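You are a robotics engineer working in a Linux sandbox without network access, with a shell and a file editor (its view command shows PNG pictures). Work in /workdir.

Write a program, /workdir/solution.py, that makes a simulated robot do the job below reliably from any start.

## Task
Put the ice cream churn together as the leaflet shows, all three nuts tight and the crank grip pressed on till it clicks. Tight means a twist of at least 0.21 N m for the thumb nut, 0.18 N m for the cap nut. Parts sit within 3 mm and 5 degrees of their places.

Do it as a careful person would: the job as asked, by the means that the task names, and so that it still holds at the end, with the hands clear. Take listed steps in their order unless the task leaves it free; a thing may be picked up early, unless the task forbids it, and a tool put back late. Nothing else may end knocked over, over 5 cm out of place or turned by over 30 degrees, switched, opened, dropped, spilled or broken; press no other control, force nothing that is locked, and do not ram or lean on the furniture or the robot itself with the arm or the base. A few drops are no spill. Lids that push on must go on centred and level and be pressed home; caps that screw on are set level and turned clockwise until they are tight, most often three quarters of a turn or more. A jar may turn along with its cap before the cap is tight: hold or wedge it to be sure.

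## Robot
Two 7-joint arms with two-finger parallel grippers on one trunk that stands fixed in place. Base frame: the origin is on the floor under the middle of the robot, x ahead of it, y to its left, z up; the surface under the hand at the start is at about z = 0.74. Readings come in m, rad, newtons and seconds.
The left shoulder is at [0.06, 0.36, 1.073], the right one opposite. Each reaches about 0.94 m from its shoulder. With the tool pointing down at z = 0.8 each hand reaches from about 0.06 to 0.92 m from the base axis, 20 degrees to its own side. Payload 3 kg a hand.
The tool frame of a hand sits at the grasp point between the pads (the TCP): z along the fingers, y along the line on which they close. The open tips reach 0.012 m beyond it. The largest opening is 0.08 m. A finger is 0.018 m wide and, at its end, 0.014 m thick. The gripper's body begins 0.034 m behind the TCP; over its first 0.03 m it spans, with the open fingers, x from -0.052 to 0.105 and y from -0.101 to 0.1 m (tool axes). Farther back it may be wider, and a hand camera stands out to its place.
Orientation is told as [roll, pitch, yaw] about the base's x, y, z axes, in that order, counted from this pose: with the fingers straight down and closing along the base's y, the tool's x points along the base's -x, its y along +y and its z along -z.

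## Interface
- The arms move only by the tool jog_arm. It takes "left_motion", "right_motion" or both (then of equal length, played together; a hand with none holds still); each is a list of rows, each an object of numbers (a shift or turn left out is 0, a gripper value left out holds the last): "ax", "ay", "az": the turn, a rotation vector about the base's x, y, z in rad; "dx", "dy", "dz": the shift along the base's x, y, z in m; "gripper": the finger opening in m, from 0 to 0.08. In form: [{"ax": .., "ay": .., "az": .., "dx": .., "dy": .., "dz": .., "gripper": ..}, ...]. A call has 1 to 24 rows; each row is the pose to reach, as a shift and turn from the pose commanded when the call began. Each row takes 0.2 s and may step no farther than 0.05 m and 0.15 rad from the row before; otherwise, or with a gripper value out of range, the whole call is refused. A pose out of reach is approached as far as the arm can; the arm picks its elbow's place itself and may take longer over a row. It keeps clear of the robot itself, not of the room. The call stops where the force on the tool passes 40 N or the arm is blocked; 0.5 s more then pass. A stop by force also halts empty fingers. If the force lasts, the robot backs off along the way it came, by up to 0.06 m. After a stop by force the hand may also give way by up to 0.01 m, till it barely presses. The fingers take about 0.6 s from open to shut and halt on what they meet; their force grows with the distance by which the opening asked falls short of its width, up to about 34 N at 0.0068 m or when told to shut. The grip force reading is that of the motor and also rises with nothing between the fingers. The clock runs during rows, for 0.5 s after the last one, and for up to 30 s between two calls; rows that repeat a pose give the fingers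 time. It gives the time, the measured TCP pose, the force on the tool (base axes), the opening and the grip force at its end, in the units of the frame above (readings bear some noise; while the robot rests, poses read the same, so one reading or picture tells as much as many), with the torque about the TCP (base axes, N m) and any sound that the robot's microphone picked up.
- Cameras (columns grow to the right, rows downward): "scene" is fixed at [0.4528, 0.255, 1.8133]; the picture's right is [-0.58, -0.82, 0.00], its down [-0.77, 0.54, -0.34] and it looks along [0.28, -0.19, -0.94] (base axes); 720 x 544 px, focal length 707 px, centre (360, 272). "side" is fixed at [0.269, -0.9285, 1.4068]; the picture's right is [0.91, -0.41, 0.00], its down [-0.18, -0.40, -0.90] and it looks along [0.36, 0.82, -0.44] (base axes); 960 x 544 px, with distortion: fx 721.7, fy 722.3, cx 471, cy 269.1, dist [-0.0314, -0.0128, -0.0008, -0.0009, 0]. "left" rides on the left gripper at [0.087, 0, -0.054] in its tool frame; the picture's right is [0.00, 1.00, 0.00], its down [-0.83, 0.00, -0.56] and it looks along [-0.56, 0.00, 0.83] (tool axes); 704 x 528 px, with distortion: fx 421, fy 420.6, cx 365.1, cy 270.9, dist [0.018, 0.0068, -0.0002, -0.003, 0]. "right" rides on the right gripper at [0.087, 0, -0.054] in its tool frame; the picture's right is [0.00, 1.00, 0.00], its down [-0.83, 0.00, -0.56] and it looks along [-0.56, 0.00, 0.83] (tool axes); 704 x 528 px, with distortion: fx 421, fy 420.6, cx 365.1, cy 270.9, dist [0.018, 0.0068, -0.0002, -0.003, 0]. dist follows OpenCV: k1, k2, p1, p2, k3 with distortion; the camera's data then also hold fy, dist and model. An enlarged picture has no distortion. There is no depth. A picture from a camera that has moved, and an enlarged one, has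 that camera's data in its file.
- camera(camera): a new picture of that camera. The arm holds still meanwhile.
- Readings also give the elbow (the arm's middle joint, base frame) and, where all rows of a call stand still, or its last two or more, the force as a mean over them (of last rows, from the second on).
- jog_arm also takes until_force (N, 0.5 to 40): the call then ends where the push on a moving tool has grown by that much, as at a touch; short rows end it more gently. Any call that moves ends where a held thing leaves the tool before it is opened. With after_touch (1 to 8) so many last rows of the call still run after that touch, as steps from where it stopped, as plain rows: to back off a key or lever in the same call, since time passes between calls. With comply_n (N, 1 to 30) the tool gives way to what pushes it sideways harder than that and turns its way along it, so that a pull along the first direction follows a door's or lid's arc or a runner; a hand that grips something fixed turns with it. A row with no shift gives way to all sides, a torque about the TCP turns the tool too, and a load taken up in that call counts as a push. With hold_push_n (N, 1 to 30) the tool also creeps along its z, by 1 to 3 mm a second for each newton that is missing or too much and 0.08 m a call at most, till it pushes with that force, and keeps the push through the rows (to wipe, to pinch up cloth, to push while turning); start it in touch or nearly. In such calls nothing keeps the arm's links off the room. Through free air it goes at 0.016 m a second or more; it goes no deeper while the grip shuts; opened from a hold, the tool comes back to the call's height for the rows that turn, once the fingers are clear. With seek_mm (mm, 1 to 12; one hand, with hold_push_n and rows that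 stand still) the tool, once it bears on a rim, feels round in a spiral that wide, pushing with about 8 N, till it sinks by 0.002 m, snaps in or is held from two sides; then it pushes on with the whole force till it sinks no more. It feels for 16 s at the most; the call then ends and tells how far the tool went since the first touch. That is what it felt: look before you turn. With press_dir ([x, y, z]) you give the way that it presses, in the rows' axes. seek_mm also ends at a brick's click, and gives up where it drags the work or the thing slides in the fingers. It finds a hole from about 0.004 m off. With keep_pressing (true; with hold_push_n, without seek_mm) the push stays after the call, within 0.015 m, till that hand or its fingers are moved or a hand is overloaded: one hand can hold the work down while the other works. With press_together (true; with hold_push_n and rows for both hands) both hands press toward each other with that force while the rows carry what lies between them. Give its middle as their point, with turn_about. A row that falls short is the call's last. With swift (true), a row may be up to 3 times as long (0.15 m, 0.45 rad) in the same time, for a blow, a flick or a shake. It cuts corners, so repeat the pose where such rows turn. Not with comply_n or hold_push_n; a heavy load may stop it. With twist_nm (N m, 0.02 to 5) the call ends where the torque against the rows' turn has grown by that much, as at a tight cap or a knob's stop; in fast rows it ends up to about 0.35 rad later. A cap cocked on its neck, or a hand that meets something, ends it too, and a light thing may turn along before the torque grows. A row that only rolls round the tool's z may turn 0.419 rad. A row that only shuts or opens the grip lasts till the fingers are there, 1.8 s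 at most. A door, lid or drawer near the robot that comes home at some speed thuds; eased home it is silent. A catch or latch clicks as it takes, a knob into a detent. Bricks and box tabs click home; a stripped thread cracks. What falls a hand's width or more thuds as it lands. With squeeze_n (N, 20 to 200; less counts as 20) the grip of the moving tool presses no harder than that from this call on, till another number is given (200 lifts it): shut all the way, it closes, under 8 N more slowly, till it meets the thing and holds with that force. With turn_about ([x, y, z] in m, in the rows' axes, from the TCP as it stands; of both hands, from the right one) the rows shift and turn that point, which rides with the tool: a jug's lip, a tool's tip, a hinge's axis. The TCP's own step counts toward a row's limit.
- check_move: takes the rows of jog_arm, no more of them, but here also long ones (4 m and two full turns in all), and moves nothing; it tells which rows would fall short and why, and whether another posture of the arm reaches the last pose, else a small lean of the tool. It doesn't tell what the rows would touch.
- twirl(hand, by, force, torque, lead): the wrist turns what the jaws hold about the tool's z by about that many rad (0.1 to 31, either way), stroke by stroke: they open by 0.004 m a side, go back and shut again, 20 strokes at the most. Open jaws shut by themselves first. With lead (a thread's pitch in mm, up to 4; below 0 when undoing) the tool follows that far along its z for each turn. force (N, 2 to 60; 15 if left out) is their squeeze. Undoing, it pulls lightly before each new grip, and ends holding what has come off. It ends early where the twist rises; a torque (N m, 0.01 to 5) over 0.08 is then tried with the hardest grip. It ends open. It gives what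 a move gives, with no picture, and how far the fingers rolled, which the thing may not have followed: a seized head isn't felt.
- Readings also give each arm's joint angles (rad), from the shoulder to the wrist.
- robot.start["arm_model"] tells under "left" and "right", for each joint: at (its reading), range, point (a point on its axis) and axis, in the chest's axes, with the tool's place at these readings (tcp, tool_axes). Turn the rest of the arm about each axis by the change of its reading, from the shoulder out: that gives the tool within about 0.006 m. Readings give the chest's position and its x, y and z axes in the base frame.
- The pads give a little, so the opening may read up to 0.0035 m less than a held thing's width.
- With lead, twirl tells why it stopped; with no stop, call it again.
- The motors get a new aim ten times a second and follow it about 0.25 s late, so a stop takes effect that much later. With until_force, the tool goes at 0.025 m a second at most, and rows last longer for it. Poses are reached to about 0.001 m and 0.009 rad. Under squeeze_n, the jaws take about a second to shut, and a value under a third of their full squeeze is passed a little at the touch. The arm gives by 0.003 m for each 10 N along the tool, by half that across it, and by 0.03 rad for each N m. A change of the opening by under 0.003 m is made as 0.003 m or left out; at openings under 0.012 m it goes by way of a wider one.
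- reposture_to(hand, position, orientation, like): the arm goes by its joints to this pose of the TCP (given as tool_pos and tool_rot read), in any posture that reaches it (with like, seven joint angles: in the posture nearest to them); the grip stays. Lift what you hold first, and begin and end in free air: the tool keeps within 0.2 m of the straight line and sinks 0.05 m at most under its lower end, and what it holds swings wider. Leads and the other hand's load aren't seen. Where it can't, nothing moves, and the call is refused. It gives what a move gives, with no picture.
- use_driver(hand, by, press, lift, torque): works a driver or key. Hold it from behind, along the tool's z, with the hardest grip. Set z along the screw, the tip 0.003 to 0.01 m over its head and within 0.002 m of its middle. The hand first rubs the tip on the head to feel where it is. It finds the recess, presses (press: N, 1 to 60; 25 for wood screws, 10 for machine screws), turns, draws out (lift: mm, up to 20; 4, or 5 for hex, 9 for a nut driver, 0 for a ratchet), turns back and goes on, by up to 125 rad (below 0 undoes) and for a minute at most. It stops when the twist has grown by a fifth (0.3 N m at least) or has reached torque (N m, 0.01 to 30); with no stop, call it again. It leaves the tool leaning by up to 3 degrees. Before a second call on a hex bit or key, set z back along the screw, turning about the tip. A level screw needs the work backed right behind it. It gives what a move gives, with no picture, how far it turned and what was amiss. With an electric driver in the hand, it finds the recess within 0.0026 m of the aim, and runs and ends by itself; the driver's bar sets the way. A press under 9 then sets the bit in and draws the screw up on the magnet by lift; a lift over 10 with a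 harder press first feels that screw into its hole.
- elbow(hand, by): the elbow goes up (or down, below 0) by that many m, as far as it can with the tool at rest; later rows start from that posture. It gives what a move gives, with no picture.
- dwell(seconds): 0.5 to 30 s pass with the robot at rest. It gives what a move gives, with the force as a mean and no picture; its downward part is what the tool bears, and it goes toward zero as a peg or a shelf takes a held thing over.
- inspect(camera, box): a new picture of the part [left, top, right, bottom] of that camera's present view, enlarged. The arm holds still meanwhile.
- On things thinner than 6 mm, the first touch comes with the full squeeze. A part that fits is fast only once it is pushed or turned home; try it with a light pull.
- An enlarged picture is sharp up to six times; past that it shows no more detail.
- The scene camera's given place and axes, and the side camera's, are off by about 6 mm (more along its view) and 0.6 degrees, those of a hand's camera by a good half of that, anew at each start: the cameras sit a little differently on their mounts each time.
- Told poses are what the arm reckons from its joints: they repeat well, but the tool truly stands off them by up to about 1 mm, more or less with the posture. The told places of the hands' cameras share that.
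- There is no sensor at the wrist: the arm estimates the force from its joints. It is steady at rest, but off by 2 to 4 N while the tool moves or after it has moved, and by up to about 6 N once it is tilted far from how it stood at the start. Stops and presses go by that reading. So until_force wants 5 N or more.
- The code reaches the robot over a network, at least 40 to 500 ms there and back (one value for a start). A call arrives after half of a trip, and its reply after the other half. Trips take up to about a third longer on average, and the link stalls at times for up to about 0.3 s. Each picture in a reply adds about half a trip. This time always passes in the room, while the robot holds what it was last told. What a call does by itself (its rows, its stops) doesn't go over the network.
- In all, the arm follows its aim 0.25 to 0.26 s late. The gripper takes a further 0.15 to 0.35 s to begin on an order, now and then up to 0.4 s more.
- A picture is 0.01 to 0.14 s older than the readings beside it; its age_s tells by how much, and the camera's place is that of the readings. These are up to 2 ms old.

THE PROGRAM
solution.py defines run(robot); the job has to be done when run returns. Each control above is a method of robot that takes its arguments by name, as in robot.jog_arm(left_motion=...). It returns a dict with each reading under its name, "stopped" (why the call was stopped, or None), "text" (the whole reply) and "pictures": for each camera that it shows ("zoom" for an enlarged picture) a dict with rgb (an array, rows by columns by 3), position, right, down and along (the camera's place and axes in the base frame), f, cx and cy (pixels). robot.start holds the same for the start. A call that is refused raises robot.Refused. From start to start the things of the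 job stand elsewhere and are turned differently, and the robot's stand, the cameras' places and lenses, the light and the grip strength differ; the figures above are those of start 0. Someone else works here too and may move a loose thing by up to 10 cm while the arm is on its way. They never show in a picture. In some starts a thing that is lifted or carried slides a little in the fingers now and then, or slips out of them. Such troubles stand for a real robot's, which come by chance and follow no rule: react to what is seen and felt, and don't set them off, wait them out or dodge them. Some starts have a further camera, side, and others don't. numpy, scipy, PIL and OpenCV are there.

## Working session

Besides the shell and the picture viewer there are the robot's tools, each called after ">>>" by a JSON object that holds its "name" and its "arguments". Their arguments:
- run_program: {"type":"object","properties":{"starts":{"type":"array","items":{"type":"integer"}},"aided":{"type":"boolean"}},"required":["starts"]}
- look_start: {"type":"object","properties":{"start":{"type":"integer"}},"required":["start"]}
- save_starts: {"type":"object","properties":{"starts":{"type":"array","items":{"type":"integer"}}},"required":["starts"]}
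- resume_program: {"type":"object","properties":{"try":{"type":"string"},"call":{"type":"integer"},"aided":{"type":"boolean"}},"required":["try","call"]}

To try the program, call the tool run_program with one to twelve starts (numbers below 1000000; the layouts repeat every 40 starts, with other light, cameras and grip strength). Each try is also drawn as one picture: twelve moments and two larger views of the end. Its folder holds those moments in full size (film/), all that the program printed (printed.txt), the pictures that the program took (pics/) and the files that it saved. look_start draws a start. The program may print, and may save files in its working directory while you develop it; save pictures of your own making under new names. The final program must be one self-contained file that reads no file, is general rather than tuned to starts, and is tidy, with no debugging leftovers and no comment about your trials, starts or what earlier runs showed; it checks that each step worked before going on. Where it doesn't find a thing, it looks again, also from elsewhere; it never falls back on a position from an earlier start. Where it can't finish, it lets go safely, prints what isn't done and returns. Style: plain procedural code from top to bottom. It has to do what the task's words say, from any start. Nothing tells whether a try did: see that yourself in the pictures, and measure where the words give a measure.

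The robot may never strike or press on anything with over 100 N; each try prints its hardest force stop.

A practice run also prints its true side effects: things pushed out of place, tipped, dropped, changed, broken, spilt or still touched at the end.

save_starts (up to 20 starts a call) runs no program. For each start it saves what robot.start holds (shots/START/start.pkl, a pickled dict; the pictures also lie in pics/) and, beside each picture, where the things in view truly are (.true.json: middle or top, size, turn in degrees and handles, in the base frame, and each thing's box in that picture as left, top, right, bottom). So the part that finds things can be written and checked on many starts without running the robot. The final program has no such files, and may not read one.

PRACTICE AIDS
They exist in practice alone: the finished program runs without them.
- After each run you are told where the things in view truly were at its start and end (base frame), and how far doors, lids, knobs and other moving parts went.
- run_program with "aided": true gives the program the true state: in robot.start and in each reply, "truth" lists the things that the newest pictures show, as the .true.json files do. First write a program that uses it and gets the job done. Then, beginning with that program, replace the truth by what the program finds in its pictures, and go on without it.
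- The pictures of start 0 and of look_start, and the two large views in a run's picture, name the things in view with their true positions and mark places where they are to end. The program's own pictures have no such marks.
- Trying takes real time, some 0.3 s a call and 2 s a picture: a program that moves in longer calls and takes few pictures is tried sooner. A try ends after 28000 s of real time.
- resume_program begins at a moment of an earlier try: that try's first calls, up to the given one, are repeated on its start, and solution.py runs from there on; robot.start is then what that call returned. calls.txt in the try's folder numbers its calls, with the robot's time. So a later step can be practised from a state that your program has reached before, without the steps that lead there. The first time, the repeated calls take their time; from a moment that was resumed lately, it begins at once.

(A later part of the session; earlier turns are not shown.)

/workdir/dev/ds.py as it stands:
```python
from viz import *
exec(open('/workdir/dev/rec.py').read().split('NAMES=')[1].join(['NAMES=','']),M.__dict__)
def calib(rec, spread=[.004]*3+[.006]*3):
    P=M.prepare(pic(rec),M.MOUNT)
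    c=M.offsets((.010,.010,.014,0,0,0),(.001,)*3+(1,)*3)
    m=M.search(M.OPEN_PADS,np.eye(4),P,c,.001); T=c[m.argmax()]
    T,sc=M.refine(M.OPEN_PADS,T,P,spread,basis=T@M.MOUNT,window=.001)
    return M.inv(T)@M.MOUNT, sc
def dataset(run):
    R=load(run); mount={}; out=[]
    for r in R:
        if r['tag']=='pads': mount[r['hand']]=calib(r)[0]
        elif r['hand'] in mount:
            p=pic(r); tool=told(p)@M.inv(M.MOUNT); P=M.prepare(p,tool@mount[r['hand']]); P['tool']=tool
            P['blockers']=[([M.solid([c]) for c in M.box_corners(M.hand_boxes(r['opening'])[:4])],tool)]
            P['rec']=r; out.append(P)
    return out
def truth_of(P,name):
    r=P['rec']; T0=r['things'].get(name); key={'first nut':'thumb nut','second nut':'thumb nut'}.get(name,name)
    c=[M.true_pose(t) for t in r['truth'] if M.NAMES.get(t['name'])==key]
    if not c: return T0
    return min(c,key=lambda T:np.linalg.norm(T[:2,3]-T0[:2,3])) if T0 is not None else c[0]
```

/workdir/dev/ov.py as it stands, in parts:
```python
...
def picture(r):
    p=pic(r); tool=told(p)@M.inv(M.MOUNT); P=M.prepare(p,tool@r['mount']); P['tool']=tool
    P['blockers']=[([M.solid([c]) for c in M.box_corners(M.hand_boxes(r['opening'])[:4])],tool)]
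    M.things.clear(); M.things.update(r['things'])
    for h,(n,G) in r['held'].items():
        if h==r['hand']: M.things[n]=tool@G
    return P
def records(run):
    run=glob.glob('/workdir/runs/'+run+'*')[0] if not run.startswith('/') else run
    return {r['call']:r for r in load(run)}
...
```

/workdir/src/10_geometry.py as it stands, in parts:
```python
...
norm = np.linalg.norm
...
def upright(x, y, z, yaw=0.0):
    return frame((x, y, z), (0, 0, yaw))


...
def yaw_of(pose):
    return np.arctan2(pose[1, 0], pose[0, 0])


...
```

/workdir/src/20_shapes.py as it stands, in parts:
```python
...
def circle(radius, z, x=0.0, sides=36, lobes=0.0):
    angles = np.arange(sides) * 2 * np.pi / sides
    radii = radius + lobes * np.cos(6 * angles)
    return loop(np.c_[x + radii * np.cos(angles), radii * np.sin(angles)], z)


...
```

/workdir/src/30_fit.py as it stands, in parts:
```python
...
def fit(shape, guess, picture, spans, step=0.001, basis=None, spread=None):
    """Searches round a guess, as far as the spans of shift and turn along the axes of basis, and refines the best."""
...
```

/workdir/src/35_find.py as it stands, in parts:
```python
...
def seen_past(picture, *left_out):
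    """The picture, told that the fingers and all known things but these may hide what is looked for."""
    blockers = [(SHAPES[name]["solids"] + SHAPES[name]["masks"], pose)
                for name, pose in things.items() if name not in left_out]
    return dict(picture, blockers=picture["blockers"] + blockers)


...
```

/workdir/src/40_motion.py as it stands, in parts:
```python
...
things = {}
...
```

```bash
cd /workdir; for s in 3 7 16; do grep -h 'bridge\|track\|close tub\|stop\|press' runs/023_start$s/printed.txt | grep -v 'near\|find\|narrow' | cut -c1-150 | head -16; echo; done; python3 dev/ov.py 3 480 023_start3 7 138 139 023_start7 121 122 023_start16 138
```

```text
7 t19 close tub 0.59 [757.5 169.9 740.0 y-89.3 t0.0] off=(-2.8 -0.2 0.0)  ERR(0.5 -0.1 0.0) -0.3
10 t28 close tub 0.61 [760.3 173.8 740.0 y-88.8 t0.0] off=(2.8 3.9 -0.0)  ERR(3.3 3.8 0.0) 0.2
22 t46 close tub 0.56 [756.1 188.4 740.0 y-88.4 t0.0] off=(-1.6 -1.1 0.0)  ERR(1.1 -0.6 0.0) 0.6
34 t66 track tub 0.62 [755.0 188.1 740.0 y-88.3 t0.0] off=(-1.1 -0.3 0.0)  ERR(-0.0 -0.9 0.0) 0.7
59 t108 track tub 0.60 [755.4 187.9 740.0 y-88.2 t0.0] off=(0.5 -0.2 -0.0)  ERR(0.4 -1.1 0.0) 0.8
71 t133 == press on the lid 
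84 t153 track tub 0.64 [755.2 188.5 740.0 y-87.9 t0.0] off=(-0.2 0.6 0.0)  ERR(0.2 -0.5 0.0) 1.1
  [stop] 108 stopped in row 4 (left hand): the force on the tool passed its limit at 41 N (the readings are from after the stop); the commanded pose i
108 t192 press 28 (755.8 187.8 884.3) (-0.6 -0.3 3.5) 
112 t196 == lay on the bridge 
115 t203 close bridge 0.87 [752.3 -41.1 740.0 y174.0 t0.0] off=(-1.7 -0.2 -0.0)  ERR(-0.7 -0.1 -0.0) -0.0
122 t212 pick bridge 0.0317 [752.3 -41.1 740.0 y174.0 t0.0] hand=left cost=1.31 lean=0.45 x=-0.0200  ERR(-0.7 -0.1 -0.0) -0.0
126 t222 held bridge 0.89 [754.8 188.3 926.1 y-88.2 t0.8] off=(-0.7 -0.0 1.6) turn=(0.0 -10.0 -0.9)  ERR(-0.2 -0.7 0.1) -0.2
127 t222 track tub 0.58 [754.6 188.9 740.0 y-86.2 t0.0] off=(-0.6 0.4 0.0)  ERR(-0.4 -0.1 0.0) 2.8
134 t233 slide bridge [754.6 189.1 900.6 y-86.4 t0.3] short=0.0246 force=(-1.1 -0.9 0.8)  ERR(-0.4 0.1 -25.4) 1.6
  SETBACK the bridge does not go over the studs

7 t20 close tub 0.64 [730.4 158.3 740.0 y-95.0 t0.0] off=(0.9 -0.0 0.0)  ERR(-0.6 -0.7 -0.0) -0.0
22 t45 track tub 0.63 [730.2 158.8 740.0 y-95.7 t0.0] off=(-0.2 0.5 0.0)  ERR(-0.8 -0.2 0.0) -0.7
41 t83 track tub 0.62 [730.9 159.5 740.0 y-95.5 t0.0] off=(0.9 2.5 0.0)  ERR(-0.1 0.5 0.0) -0.5
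53 t110 == press on the lid 
72 t142 track tub 0.56 [732.0 159.1 740.0 y-94.4 t0.0] off=(1.1 -0.4 0.0)  ERR(1.0 0.1 0.0) 0.6
92 t180 press 28 (732.4 158.8 884.0) (-7.7 2.9 27.5) 
96 t185 == lay on the bridge 
99 t192 close bridge 0.78 [694.9 -27.7 740.0 y4.4 t0.0] off=(5.6 -0.8 -0.0)  ERR(1.9 0.3 -0.0) -0.6
106 t202 pick bridge 0.0320 [694.9 -27.7 740.0 y4.4 t0.0] hand=left cost=0.59 lean=0.0000 x=-0.0400  ERR(1.9 0.3 -0.0) -0.6
109 t209 held bridge 0.82 [732.3 158.6 927.7 y85.3 t0.7] off=(-0.1 0.0 0.8) turn=(-0.4 9.1 3.1)  ERR(0.3 2.6 -1.3) 0.3
110 t209 track tub 0.62 [730.7 157.6 740.0 y-93.6 t0.0] off=(-1.3 -1.4 0.0)  ERR(-0.3 -1.4 0.0) 1.4
117 t220 slide bridge [730.2 157.9 900.8 y86.8 t0.4] short=0.0246 force=(-0.7 1.0 0.9)  ERR(-1.8 1.9 -28.2) 0.8
  SETBACK the bridge does not go over the studs
119 t222 == lay on the bridge 
121 t224 held bridge 0.83 [730.4 157.5 928.0 y86.4 t0.2] off=(0.0 0.0 0.0) turn=(0.1 2.8 0.0)  ERR(0.4 2.5 -1.0) -0.6
122 t224 track tub 0.65 [730.9 157.7 740.0 y-93.6 t0.0] off=(0.2 0.1 0.0)  ERR(-0.1 -1.3 0.0) 1.4

7 t19 close tub 0.52 [772.2 143.6 740.0 y-81.1 t0.0] off=(2.5 0.0 0.0)  ERR(0.2 -0.4 0.0) -0.1
10 t26 close tub 0.62 [772.7 142.4 740.0 y-80.9 t0.0] off=(0.5 -1.2 0.0)  ERR(0.7 -1.6 0.0) 0.1
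22 t44 close tub 0.54 [762.0 140.7 740.0 y-84.3 t0.0] off=(-2.2 -2.2 0.0)  ERR(0.0 -0.3 0.0) 0.7
36 t65 track tub 0.63 [763.1 141.1 740.0 y-82.9 t0.0] off=(1.1 0.4 0.0)  ERR(1.1 0.1 0.0) 2.1
61 t107 track tub 0.59 [762.7 142.3 740.0 y-84.4 t0.0] off=(-0.4 1.2 0.0)  ERR(0.7 1.3 0.0) -0.4
71 t130 == press on the lid 
85 t150 track tub 0.61 [761.5 141.7 740.0 y-85.5 t0.0] off=(-1.3 -0.6 0.0)  ERR(-0.5 0.7 0.0) -1.5
110 t190 press 28 (761.3 141.2 884.5) (-10.4 2.8 28.3) 
114 t194 == lay on the bridge 
117 t201 close bridge 0.80 [708.8 -22.0 740.0 y-0.4 t0.0] off=(1.6 -3.6 -0.0)  ERR(2.8 1.0 -0.0) -0.4
124 t210 pick bridge 0.0320 [708.8 -22.0 740.0 y-0.4 t0.0] hand=left cost=1.30 lean=0.15 x=-0.0500  ERR(2.8 1.0 -0.0) -0.4
128 t218 held bridge 0.83 [761.7 141.3 927.6 y94.6 t0.9] off=(-0.1 -0.0 0.8) turn=(0.9 13.6 -3.4)  ERR(-0.3 3.3 -0.4) -0.4
129 t218 track tub 0.55 [763.7 141.1 740.0 y-86.3 t0.0] off=(2.2 -0.6 0.0)  ERR(1.7 0.1 0.0) -2.3
133 t226 slide bridge [763.4 141.6 901.1 y93.8 t0.5] short=0.0246 force=(-0.4 -0.2 -1.1)  ERR(1.4 3.6 -26.9) -1.2
  SETBACK the bridge does not go over the studs
135 t228 == lay on the bridge 
```

View /workdir/pics/m.png

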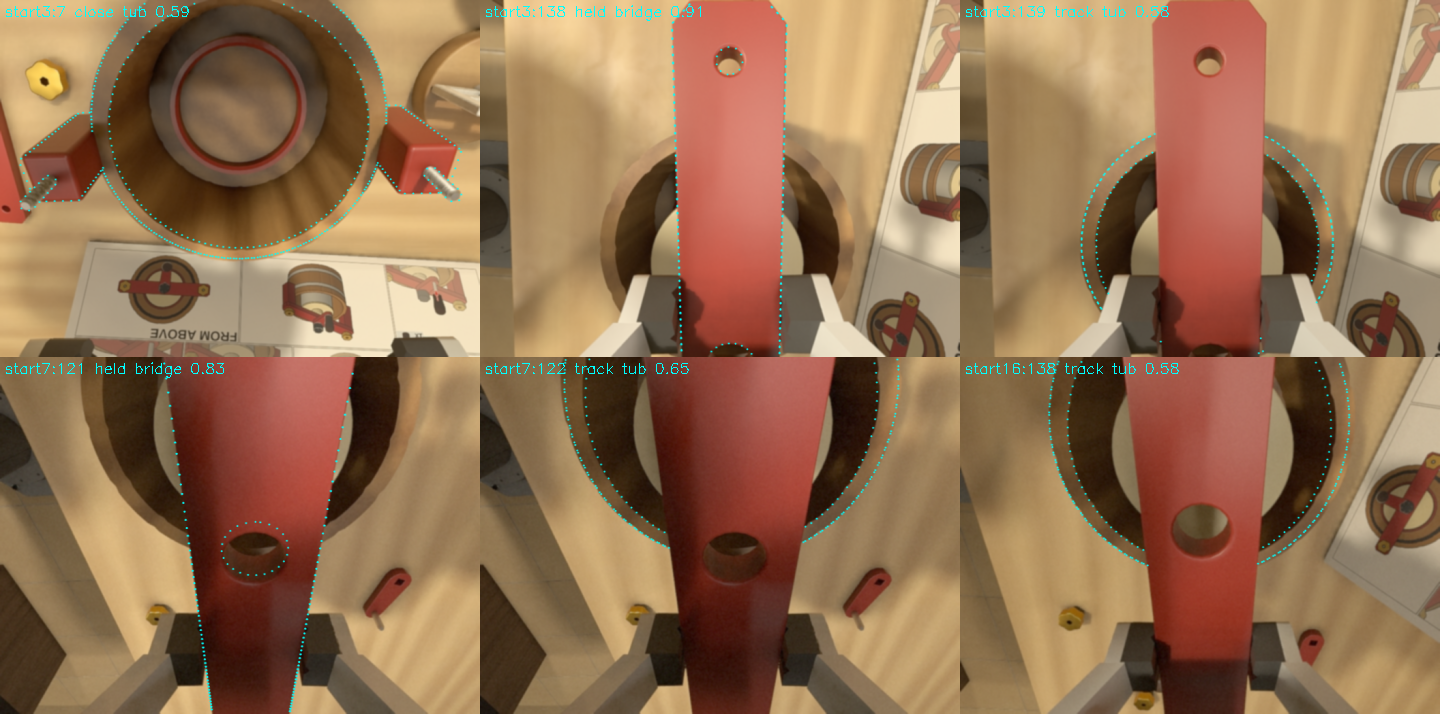

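```bash
cd /workdir; cat > /tmp/t1.py <<'EOF'
import sys; sys.path.insert(0,'/workdir/dev')
from ov import *
def holes(rc,rs,bottom):
    L=[M.circle(r,z,x) for r,x in ((rc,0),(rs,-96),(rs,96)) for z in ((12,0) if bottom else (12,))]
    return dict(lines=L,solids=[],masks=[])
V=[holes(8.2,3.75,0),holes(8.2,3.75,1),holes(7.7,3.75,1),holes(7.5,3.5,1)]
for s in (0,3,5,6,7,8,9,10,13,14,15,16):
    R=records('/workdir/runs/023_start%d'%s); done=0
    for c,r in R.items():
        for n,k in r.get('notes',[]):
            if n[0]=='held' and n[1]=='bridge' and not done and r['hand']=='left':
                done=1; P=M.seen_past(picture(r),'bridge'); T=n[3]; tr=truth_of(P,'bridge')
                out='%2d %3d main %5.1f |'%(s,c,1000*(T[:3,0]@(T-tr)[:3,3]))
                for H in V:
                    T2,sc=M.fit(H,T,P,(.006,0,0,0,0,0),.0005,spread=(.002,.0002,0,0,0,0))
                    out+=' %5.1f (%.2f)'%(1000*(T[:3,0]@(T2-tr)[:3,3]),sc)
                print(out)
    r=[r for r in R.values() if any(n[0]=='plan tub' for n,k in r.get('notes',[]))][-1]
    P=M.seen_past(picture(r),'tub'); T=M.things['tub']; tr=truth_of(P,'tub'); pts=[];scs=[]
    for x in (-.096,.096):
        p,sc=M.fit(M.STUD,T@M.upright(x,0,0),P,(.005,.005,0,0,0,0),.0005); pts.append(p[:2,3]); scs.append(sc)
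    d=pts[1]-pts[0]
    print('      studs',np.round(scs,2),'len %.1f'%(1000*np.linalg.norm(d)),'mid',np.round(1000*(np.mean(pts,0)-tr[:2,3]),1),'yaw %.1f'%np.degrees(np.arctan2(d[1],d[0])-M.yaw_of(tr)),' tub',np.round(1000*(T-tr)[:2,3],1),'%.1f'%np.degrees(M.yaw_of(T)-M.yaw_of(tr)))
EOF
python3 /tmp/t1.py
```

```text
Traceback (most recent call last):
  File "/tmp/t1.py", line 12, in <module>
    done=1; P=M.seen_past(picture(r),'bridge'); T=n[3]; tr=truth_of(P,'bridge')
                                                           ~~~~~~~~^^^^^^^^^^^^
  File "/workdir/dev/ds.py", line 19, in truth_of
    r=P['rec']; T0=r['things'].get(name); key={'first nut':'thumb nut','second nut':'thumb nut'}.get(name,name)
      ~^^^^^^^
KeyError: 'rec'
```

```bash
cd /workdir; sed -i "s/P\['tool'\]=tool$/P['tool']=tool; P['rec']=r/" dev/ov.py; python3 /tmp/t1.py
```

```text
 0 155 main  -1.2 |  -7.2 (0.00)  -7.2 (0.00)  -7.2 (0.00)  -7.2 (0.00)
      studs [0.64 0.37] len 185.3 mid [2.3 2.1] yaw 0.6  tub [3.5 2.3] 3.3
 3 126 main   0.7 |   0.7 (0.76)   0.7 (0.44)   0.4 (0.42)   0.1 (0.44)
      studs [0.64 0.77] len 190.6 mid [ 0.2 -0. ] yaw 0.4  tub [2.7 0.5] -0.5
 5 127 main  -0.2 |   1.1 (0.48)   1.2 (0.35)   0.5 (0.39)   0.4 (0.40)
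      studs [0.64 0.38] len 194.7 mid [ 2.2 -2.4] yaw 1.4  tub [ 2.2 -2.5] 4.3
 6 313 main   1.3 |  -1.2 (0.89)  -1.1 (0.68)  -1.7 (0.63)  -1.9 (0.53)
      studs [0.57 0.75] len 189.8 mid [-0.2  0. ] yaw -0.4  tub [ 2.1 -1.3] 0.7
 7 109 main   2.6 |  -0.3 (0.77)  -0.3 (0.54)  -0.8 (0.46)  -1.0 (0.44)
      studs [0.67 0.75] len 189.5 mid [-1.5  0. ] yaw -0.3  tub [-1.5 -0.7] 0.0
 8 112 main   0.2 |   0.0 (0.67)  -0.0 (0.49)  -0.1 (0.50)  -0.4 (0.45)
      studs [0.66 0.73] len 190.1 mid [-1.  0.] yaw 0.1  tub [-0.8 -0.6] 1.2
 9 130 main   0.1 |   0.1 (0.84)   0.2 (0.60)  -0.2 (0.49)  -0.5 (0.50)
      studs [0.67 0.41] len 194.7 mid [ 1.3 -2.3] yaw 1.5  tub [4.1 1.5] 2.0
10 134 main  -1.6 |  -7.6 (0.00)  -7.6 (0.00)  -7.6 (0.00)  -7.6 (0.00)
      studs [0.68 0.77] len 191.1 mid [0.6 0.6] yaw -0.3  tub [4.8 1.5] -1.3
13 121 main  -1.1 |   1.1 (0.84)   1.1 (0.58)   1.3 (0.59)   1.4 (0.52)
      studs [0.69 0.57] len 183.5 mid [-3.6  4. ] yaw -1.6  tub [-4.3  4.6] -3.7
14 123 main   0.1 |   0.1 (0.86)  -0.1 (0.35)  -0.1 (0.38)  -0.5 (0.34)
      studs [0.68 0.31] len 186.6 mid [-4.5  1.5] yaw -2.4  tub [-4.1 -0.1] -5.3
15 121 main   0.2 |   0.2 (0.86)   0.2 (0.39)   0.2 (0.39)  -0.3 (0.33)
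      studs [0.7  0.58] len 184.5 mid [-3.2  3. ] yaw -2.2  tub [-3.7  4.5] -4.1
16 128 main   3.3 |  -0.1 (0.85)  -0.1 (0.62)  -0.6 (0.55)  -0.8 (0.50)
      studs [0.61 0.45] len 194.0 mid [ 1.2 -0.8] yaw 1.1  tub [2.2 1.9] 3.8
```

```bash
cd /workdir; grep -h 'pick bridge' runs/023_start*/printed.txt | cut -c1-150; grep -h 'close tub' runs/02[23]_start*/printed.txt | awk '$1==7||$1>20{print $5, $(NF-3),$(NF-2),$NF}' | tr '\n' ';'; grep -h 'dasher' runs/023_start6/printed.txt | grep -v 'near\|find' | cut -c1-150 | sed -n '1,8p;19,24p;38,46p'; python3 dev/ov.py 3 480 023_start0 155 023_start10 134 148 023_start6 45 023_start9 69 023_start14 353
```

```text
114 t237 pick bridge 0.0317 [782.7 -33.3 740.0 y6.8 t0.0] hand=right cost=2.05 lean=0.0000 x=-0.0300  ERR(0.7 0.7 -0.0) -0.2
131 t278 pick bridge 0.0319 [781.0 -34.5 740.0 y9.0 t0.0] hand=right cost=1.39 lean=0.15 x=0.0000  ERR(1.0 0.5 -0.0) -0.0
151 t317 pick bridge 0.0319 [600.8 -222.0 740.0 y98.9 t0.0] hand=left cost=0.50 lean=0.0000 x=0.0400  ERR(-0.2 0.0 -0.0) -0.1
131 t236 pick bridge 0.0317 [702.8 -28.0 740.0 y172.6 t0.0] hand=left cost=1.08 lean=0.0000 x=0.0600  ERR(0.8 0.0 -0.0) -0.4
117 t233 pick bridge 0.0319 [754.6 -1.6 740.0 y-179.0 t0.0] hand=left cost=2.64 lean=0.15 x=0.0600  ERR(1.6 0.4 -0.0) 0.0
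120 t214 pick bridge 0.0319 [737.8 -26.4 740.0 y166.7 t0.0] hand=left cost=0.50 lean=0.0000 x=0.0400  ERR(-0.2 -0.4 -0.0) -0.3
118 t215 pick bridge 0.0319 [678.4 -7.4 740.0 y170.1 t0.0] hand=left cost=0.93 lean=0.0000 x=0.0600  ERR(0.4 0.6 -0.0) 0.1
124 t210 pick bridge 0.0320 [708.8 -22.0 740.0 y-0.4 t0.0] hand=left cost=1.30 lean=0.15 x=-0.0500  ERR(2.8 1.0 -0.0) -0.4
122 t212 pick bridge 0.0317 [752.3 -41.1 740.0 y174.0 t0.0] hand=left cost=1.31 lean=0.45 x=-0.0200  ERR(-0.7 -0.1 -0.0) -0.0
123 t233 pick bridge 0.0319 [697.5 -29.0 740.0 y-1.9 t0.0] hand=left cost=0.67 lean=0.0000 x=0.0000  ERR(-0.5 -0.0 -0.0) 0.1
309 t443 pick bridge 0.0318 [712.5 -42.9 740.0 y4.9 t0.0] hand=left cost=2.56 lean=0.15 x=-0.0500  ERR(1.5 0.1 -0.0) -0.1
106 t202 pick bridge 0.0320 [694.9 -27.7 740.0 y4.4 t0.0] hand=left cost=0.59 lean=0.0000 x=-0.0400  ERR(1.9 0.3 -0.0) -0.6
109 t202 pick bridge 0.0316 [676.0 -41.9 740.0 y176.5 t0.0] hand=left cost=0.35 lean=0.0000 x=0.0300  ERR(-0.0 1.1 -0.0) -0.5
126 t226 pick bridge 0.0319 [758.3 -18.9 740.0 y-1.8 t0.0] hand=left cost=1.24 lean=0.30 x=-0.0100  ERR(0.3 0.1 -0.0) 0.2
0.60 ERR(-0.0 -1.0 -0.2;0.55 ERR(0.2 -0.1 -0.4;0.57 ERR(1.1 -0.9 0.3;0.52 ERR(0.9 0.1 0.3;0.50 ERR(1.0 0.7 -0.4;0.55 ERR(0.2 -0.0 -0.4;0.56 ERR(0.7 -2.2 0.3;0.49 ERR(0.4 0.6 0.0;0.51 ERR(0.8 0.5 -0.1;0.55 ERR(0.5 -1.0 -0.2;0.56 ERR(0.2 -0.2 -0.1;0.53 ERR(0.3 0.2 0.5;0.64 ERR(-0.3 -0.4 -0.1;0.51 ERR(0.7 -1.1 0.0;0.52 ERR(0.2 -0.4 -0.1;0.54 ERR(0.0 -0.3 0.7;0.59 ERR(0.5 -0.1 -0.3;0.56 ERR(1.1 -0.6 0.6;0.48 ERR(1.1 -0.9 1.1;0.50 ERR(1.0 -0.6 0.3;0.60 ERR(0.9 -0.9 -0.2;0.64 ERR(-0.6 -0.7 -0.0;0.62 ERR(-0.0 -0.5 0.5;0.57 ERR(-1.0 0.4 -0.1;33 t66 == seat the dasher 
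35 t69 close dasher 0.71 [829.0 336.3 744.0 y101.1 t0.0] off=(-0.4 0.3 -0.0)  ERR(0.0 -0.7 -0.0) 0.1
42 t78 pick dasher 0.0135 [829.0 336.3 744.0 y101.1 t0.0] hand=left cost=-0.35 lean=0.0000 x=0.0000  ERR(0.0 -0.7 -0.0) 0.1
45 t83 held dasher 0.44 [715.8 140.1 842.6 y77.0 t2.5] off=(0.0 0.2 31.2) turn=(6.4 -40.8 0.4)  ERR(0.8 -4.9 5.6) -3.0
54 t99 slide dasher [717.3 145.1 780.0 y77.9 t0.5] short=0.0220 force=(-0.1 1.2 0.6)  ERR(2.3 0.1 -57.0) -2.1
60 t106 slide dasher [715.1 145.6 780.4 y78.0 t0.4] short=0.0224 force=(0.6 1.2 0.2)  ERR(0.1 0.6 -56.6) -2.0
66 t113 slide dasher [715.5 144.9 780.3 y77.9 t0.2] short=0.0223 force=(0.0 1.2 -0.3)  ERR(0.5 -0.1 -56.7) -2.1
70 t118 slide dasher [714.2 144.3 780.5 y77.9 t0.1] short=0.0225 force=(0.8 1.7 -0.5)  ERR(-0.8 -0.7 -56.5) -2.1
129 t195 slide dasher [718.8 143.1 762.5 y77.9 t0.3] short=0.0045 force=(-0.7 0.3 -1.0)  ERR(3.8 -1.9 -74.5) -2.1
135 t202 slide dasher [718.7 144.9 762.8 y77.9 t0.2] short=0.0048 force=(0.2 0.6 -0.3)  ERR(3.7 -0.1 -74.2) -2.1
141 t210 slide dasher [717.7 147.1 762.7 y78.0 t0.3] short=0.0047 force=(-0.1 1.2 -0.9)  ERR(2.7 2.1 -74.3) -2.0
  SETBACK the dasher does not go into its socket
143 t212 == seat the dasher 
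145 t214 held dasher 0.32 [714.7 151.1 870.2 y78.0 t2.1] off=(-0.1 -0.1 2.2) turn=(-2.5 41.7 -0.1)  ERR(-1.3 7.1 3.2) -14.0
225 t315 slide dasher [716.2 143.2 811.0 y78.4 t0.2] short=0.0530 force=(1.0 -0.7 -0.5)  ERR(0.2 -0.8 -56.0) -13.6
231 t322 slide dasher [717.8 143.8 810.9 y77.9 t0.4] short=0.0529 force=(0.6 -0.3 0.0)  ERR(1.8 -0.2 -56.1) -14.1
235 t328 slide dasher [718.3 145.9 810.5 y78.8 t0.2] short=0.0525 force=(0.1 -0.3 -1.0)  ERR(2.3 1.9 -56.5) -13.2
241 t335 slide dasher [717.1 147.9 810.0 y78.1 t0.3] short=0.0520 force=(0.2 0.8 -0.5)  ERR(1.1 3.9 -57.0) -13.9
  SETBACK the dasher does not go into its socket
243 t337 == seat the dasher 
245 t339 held dasher 0.36 [729.9 104.4 876.1 y77.1 t16.0] off=(0.1 -0.2 2.3) turn=(-0.6 -281.7 -2.0)  ERR(6.9 -20.6 10.1) -14.9
255 t361 slide dasher [714.5 144.7 758.5 y79.1 t0.3] short=0.0005 force=(0.8 0.1 -0.7)  ERR(-8.5 19.7 -107.5) -12.9
258 t364 shaft dasher 0.78 [714.8 145.4 757.9 y94.5 t0.2] off=(0.2 0.4 -0.1)  ERR(-0.2 0.4 -0.1) 0.5
```

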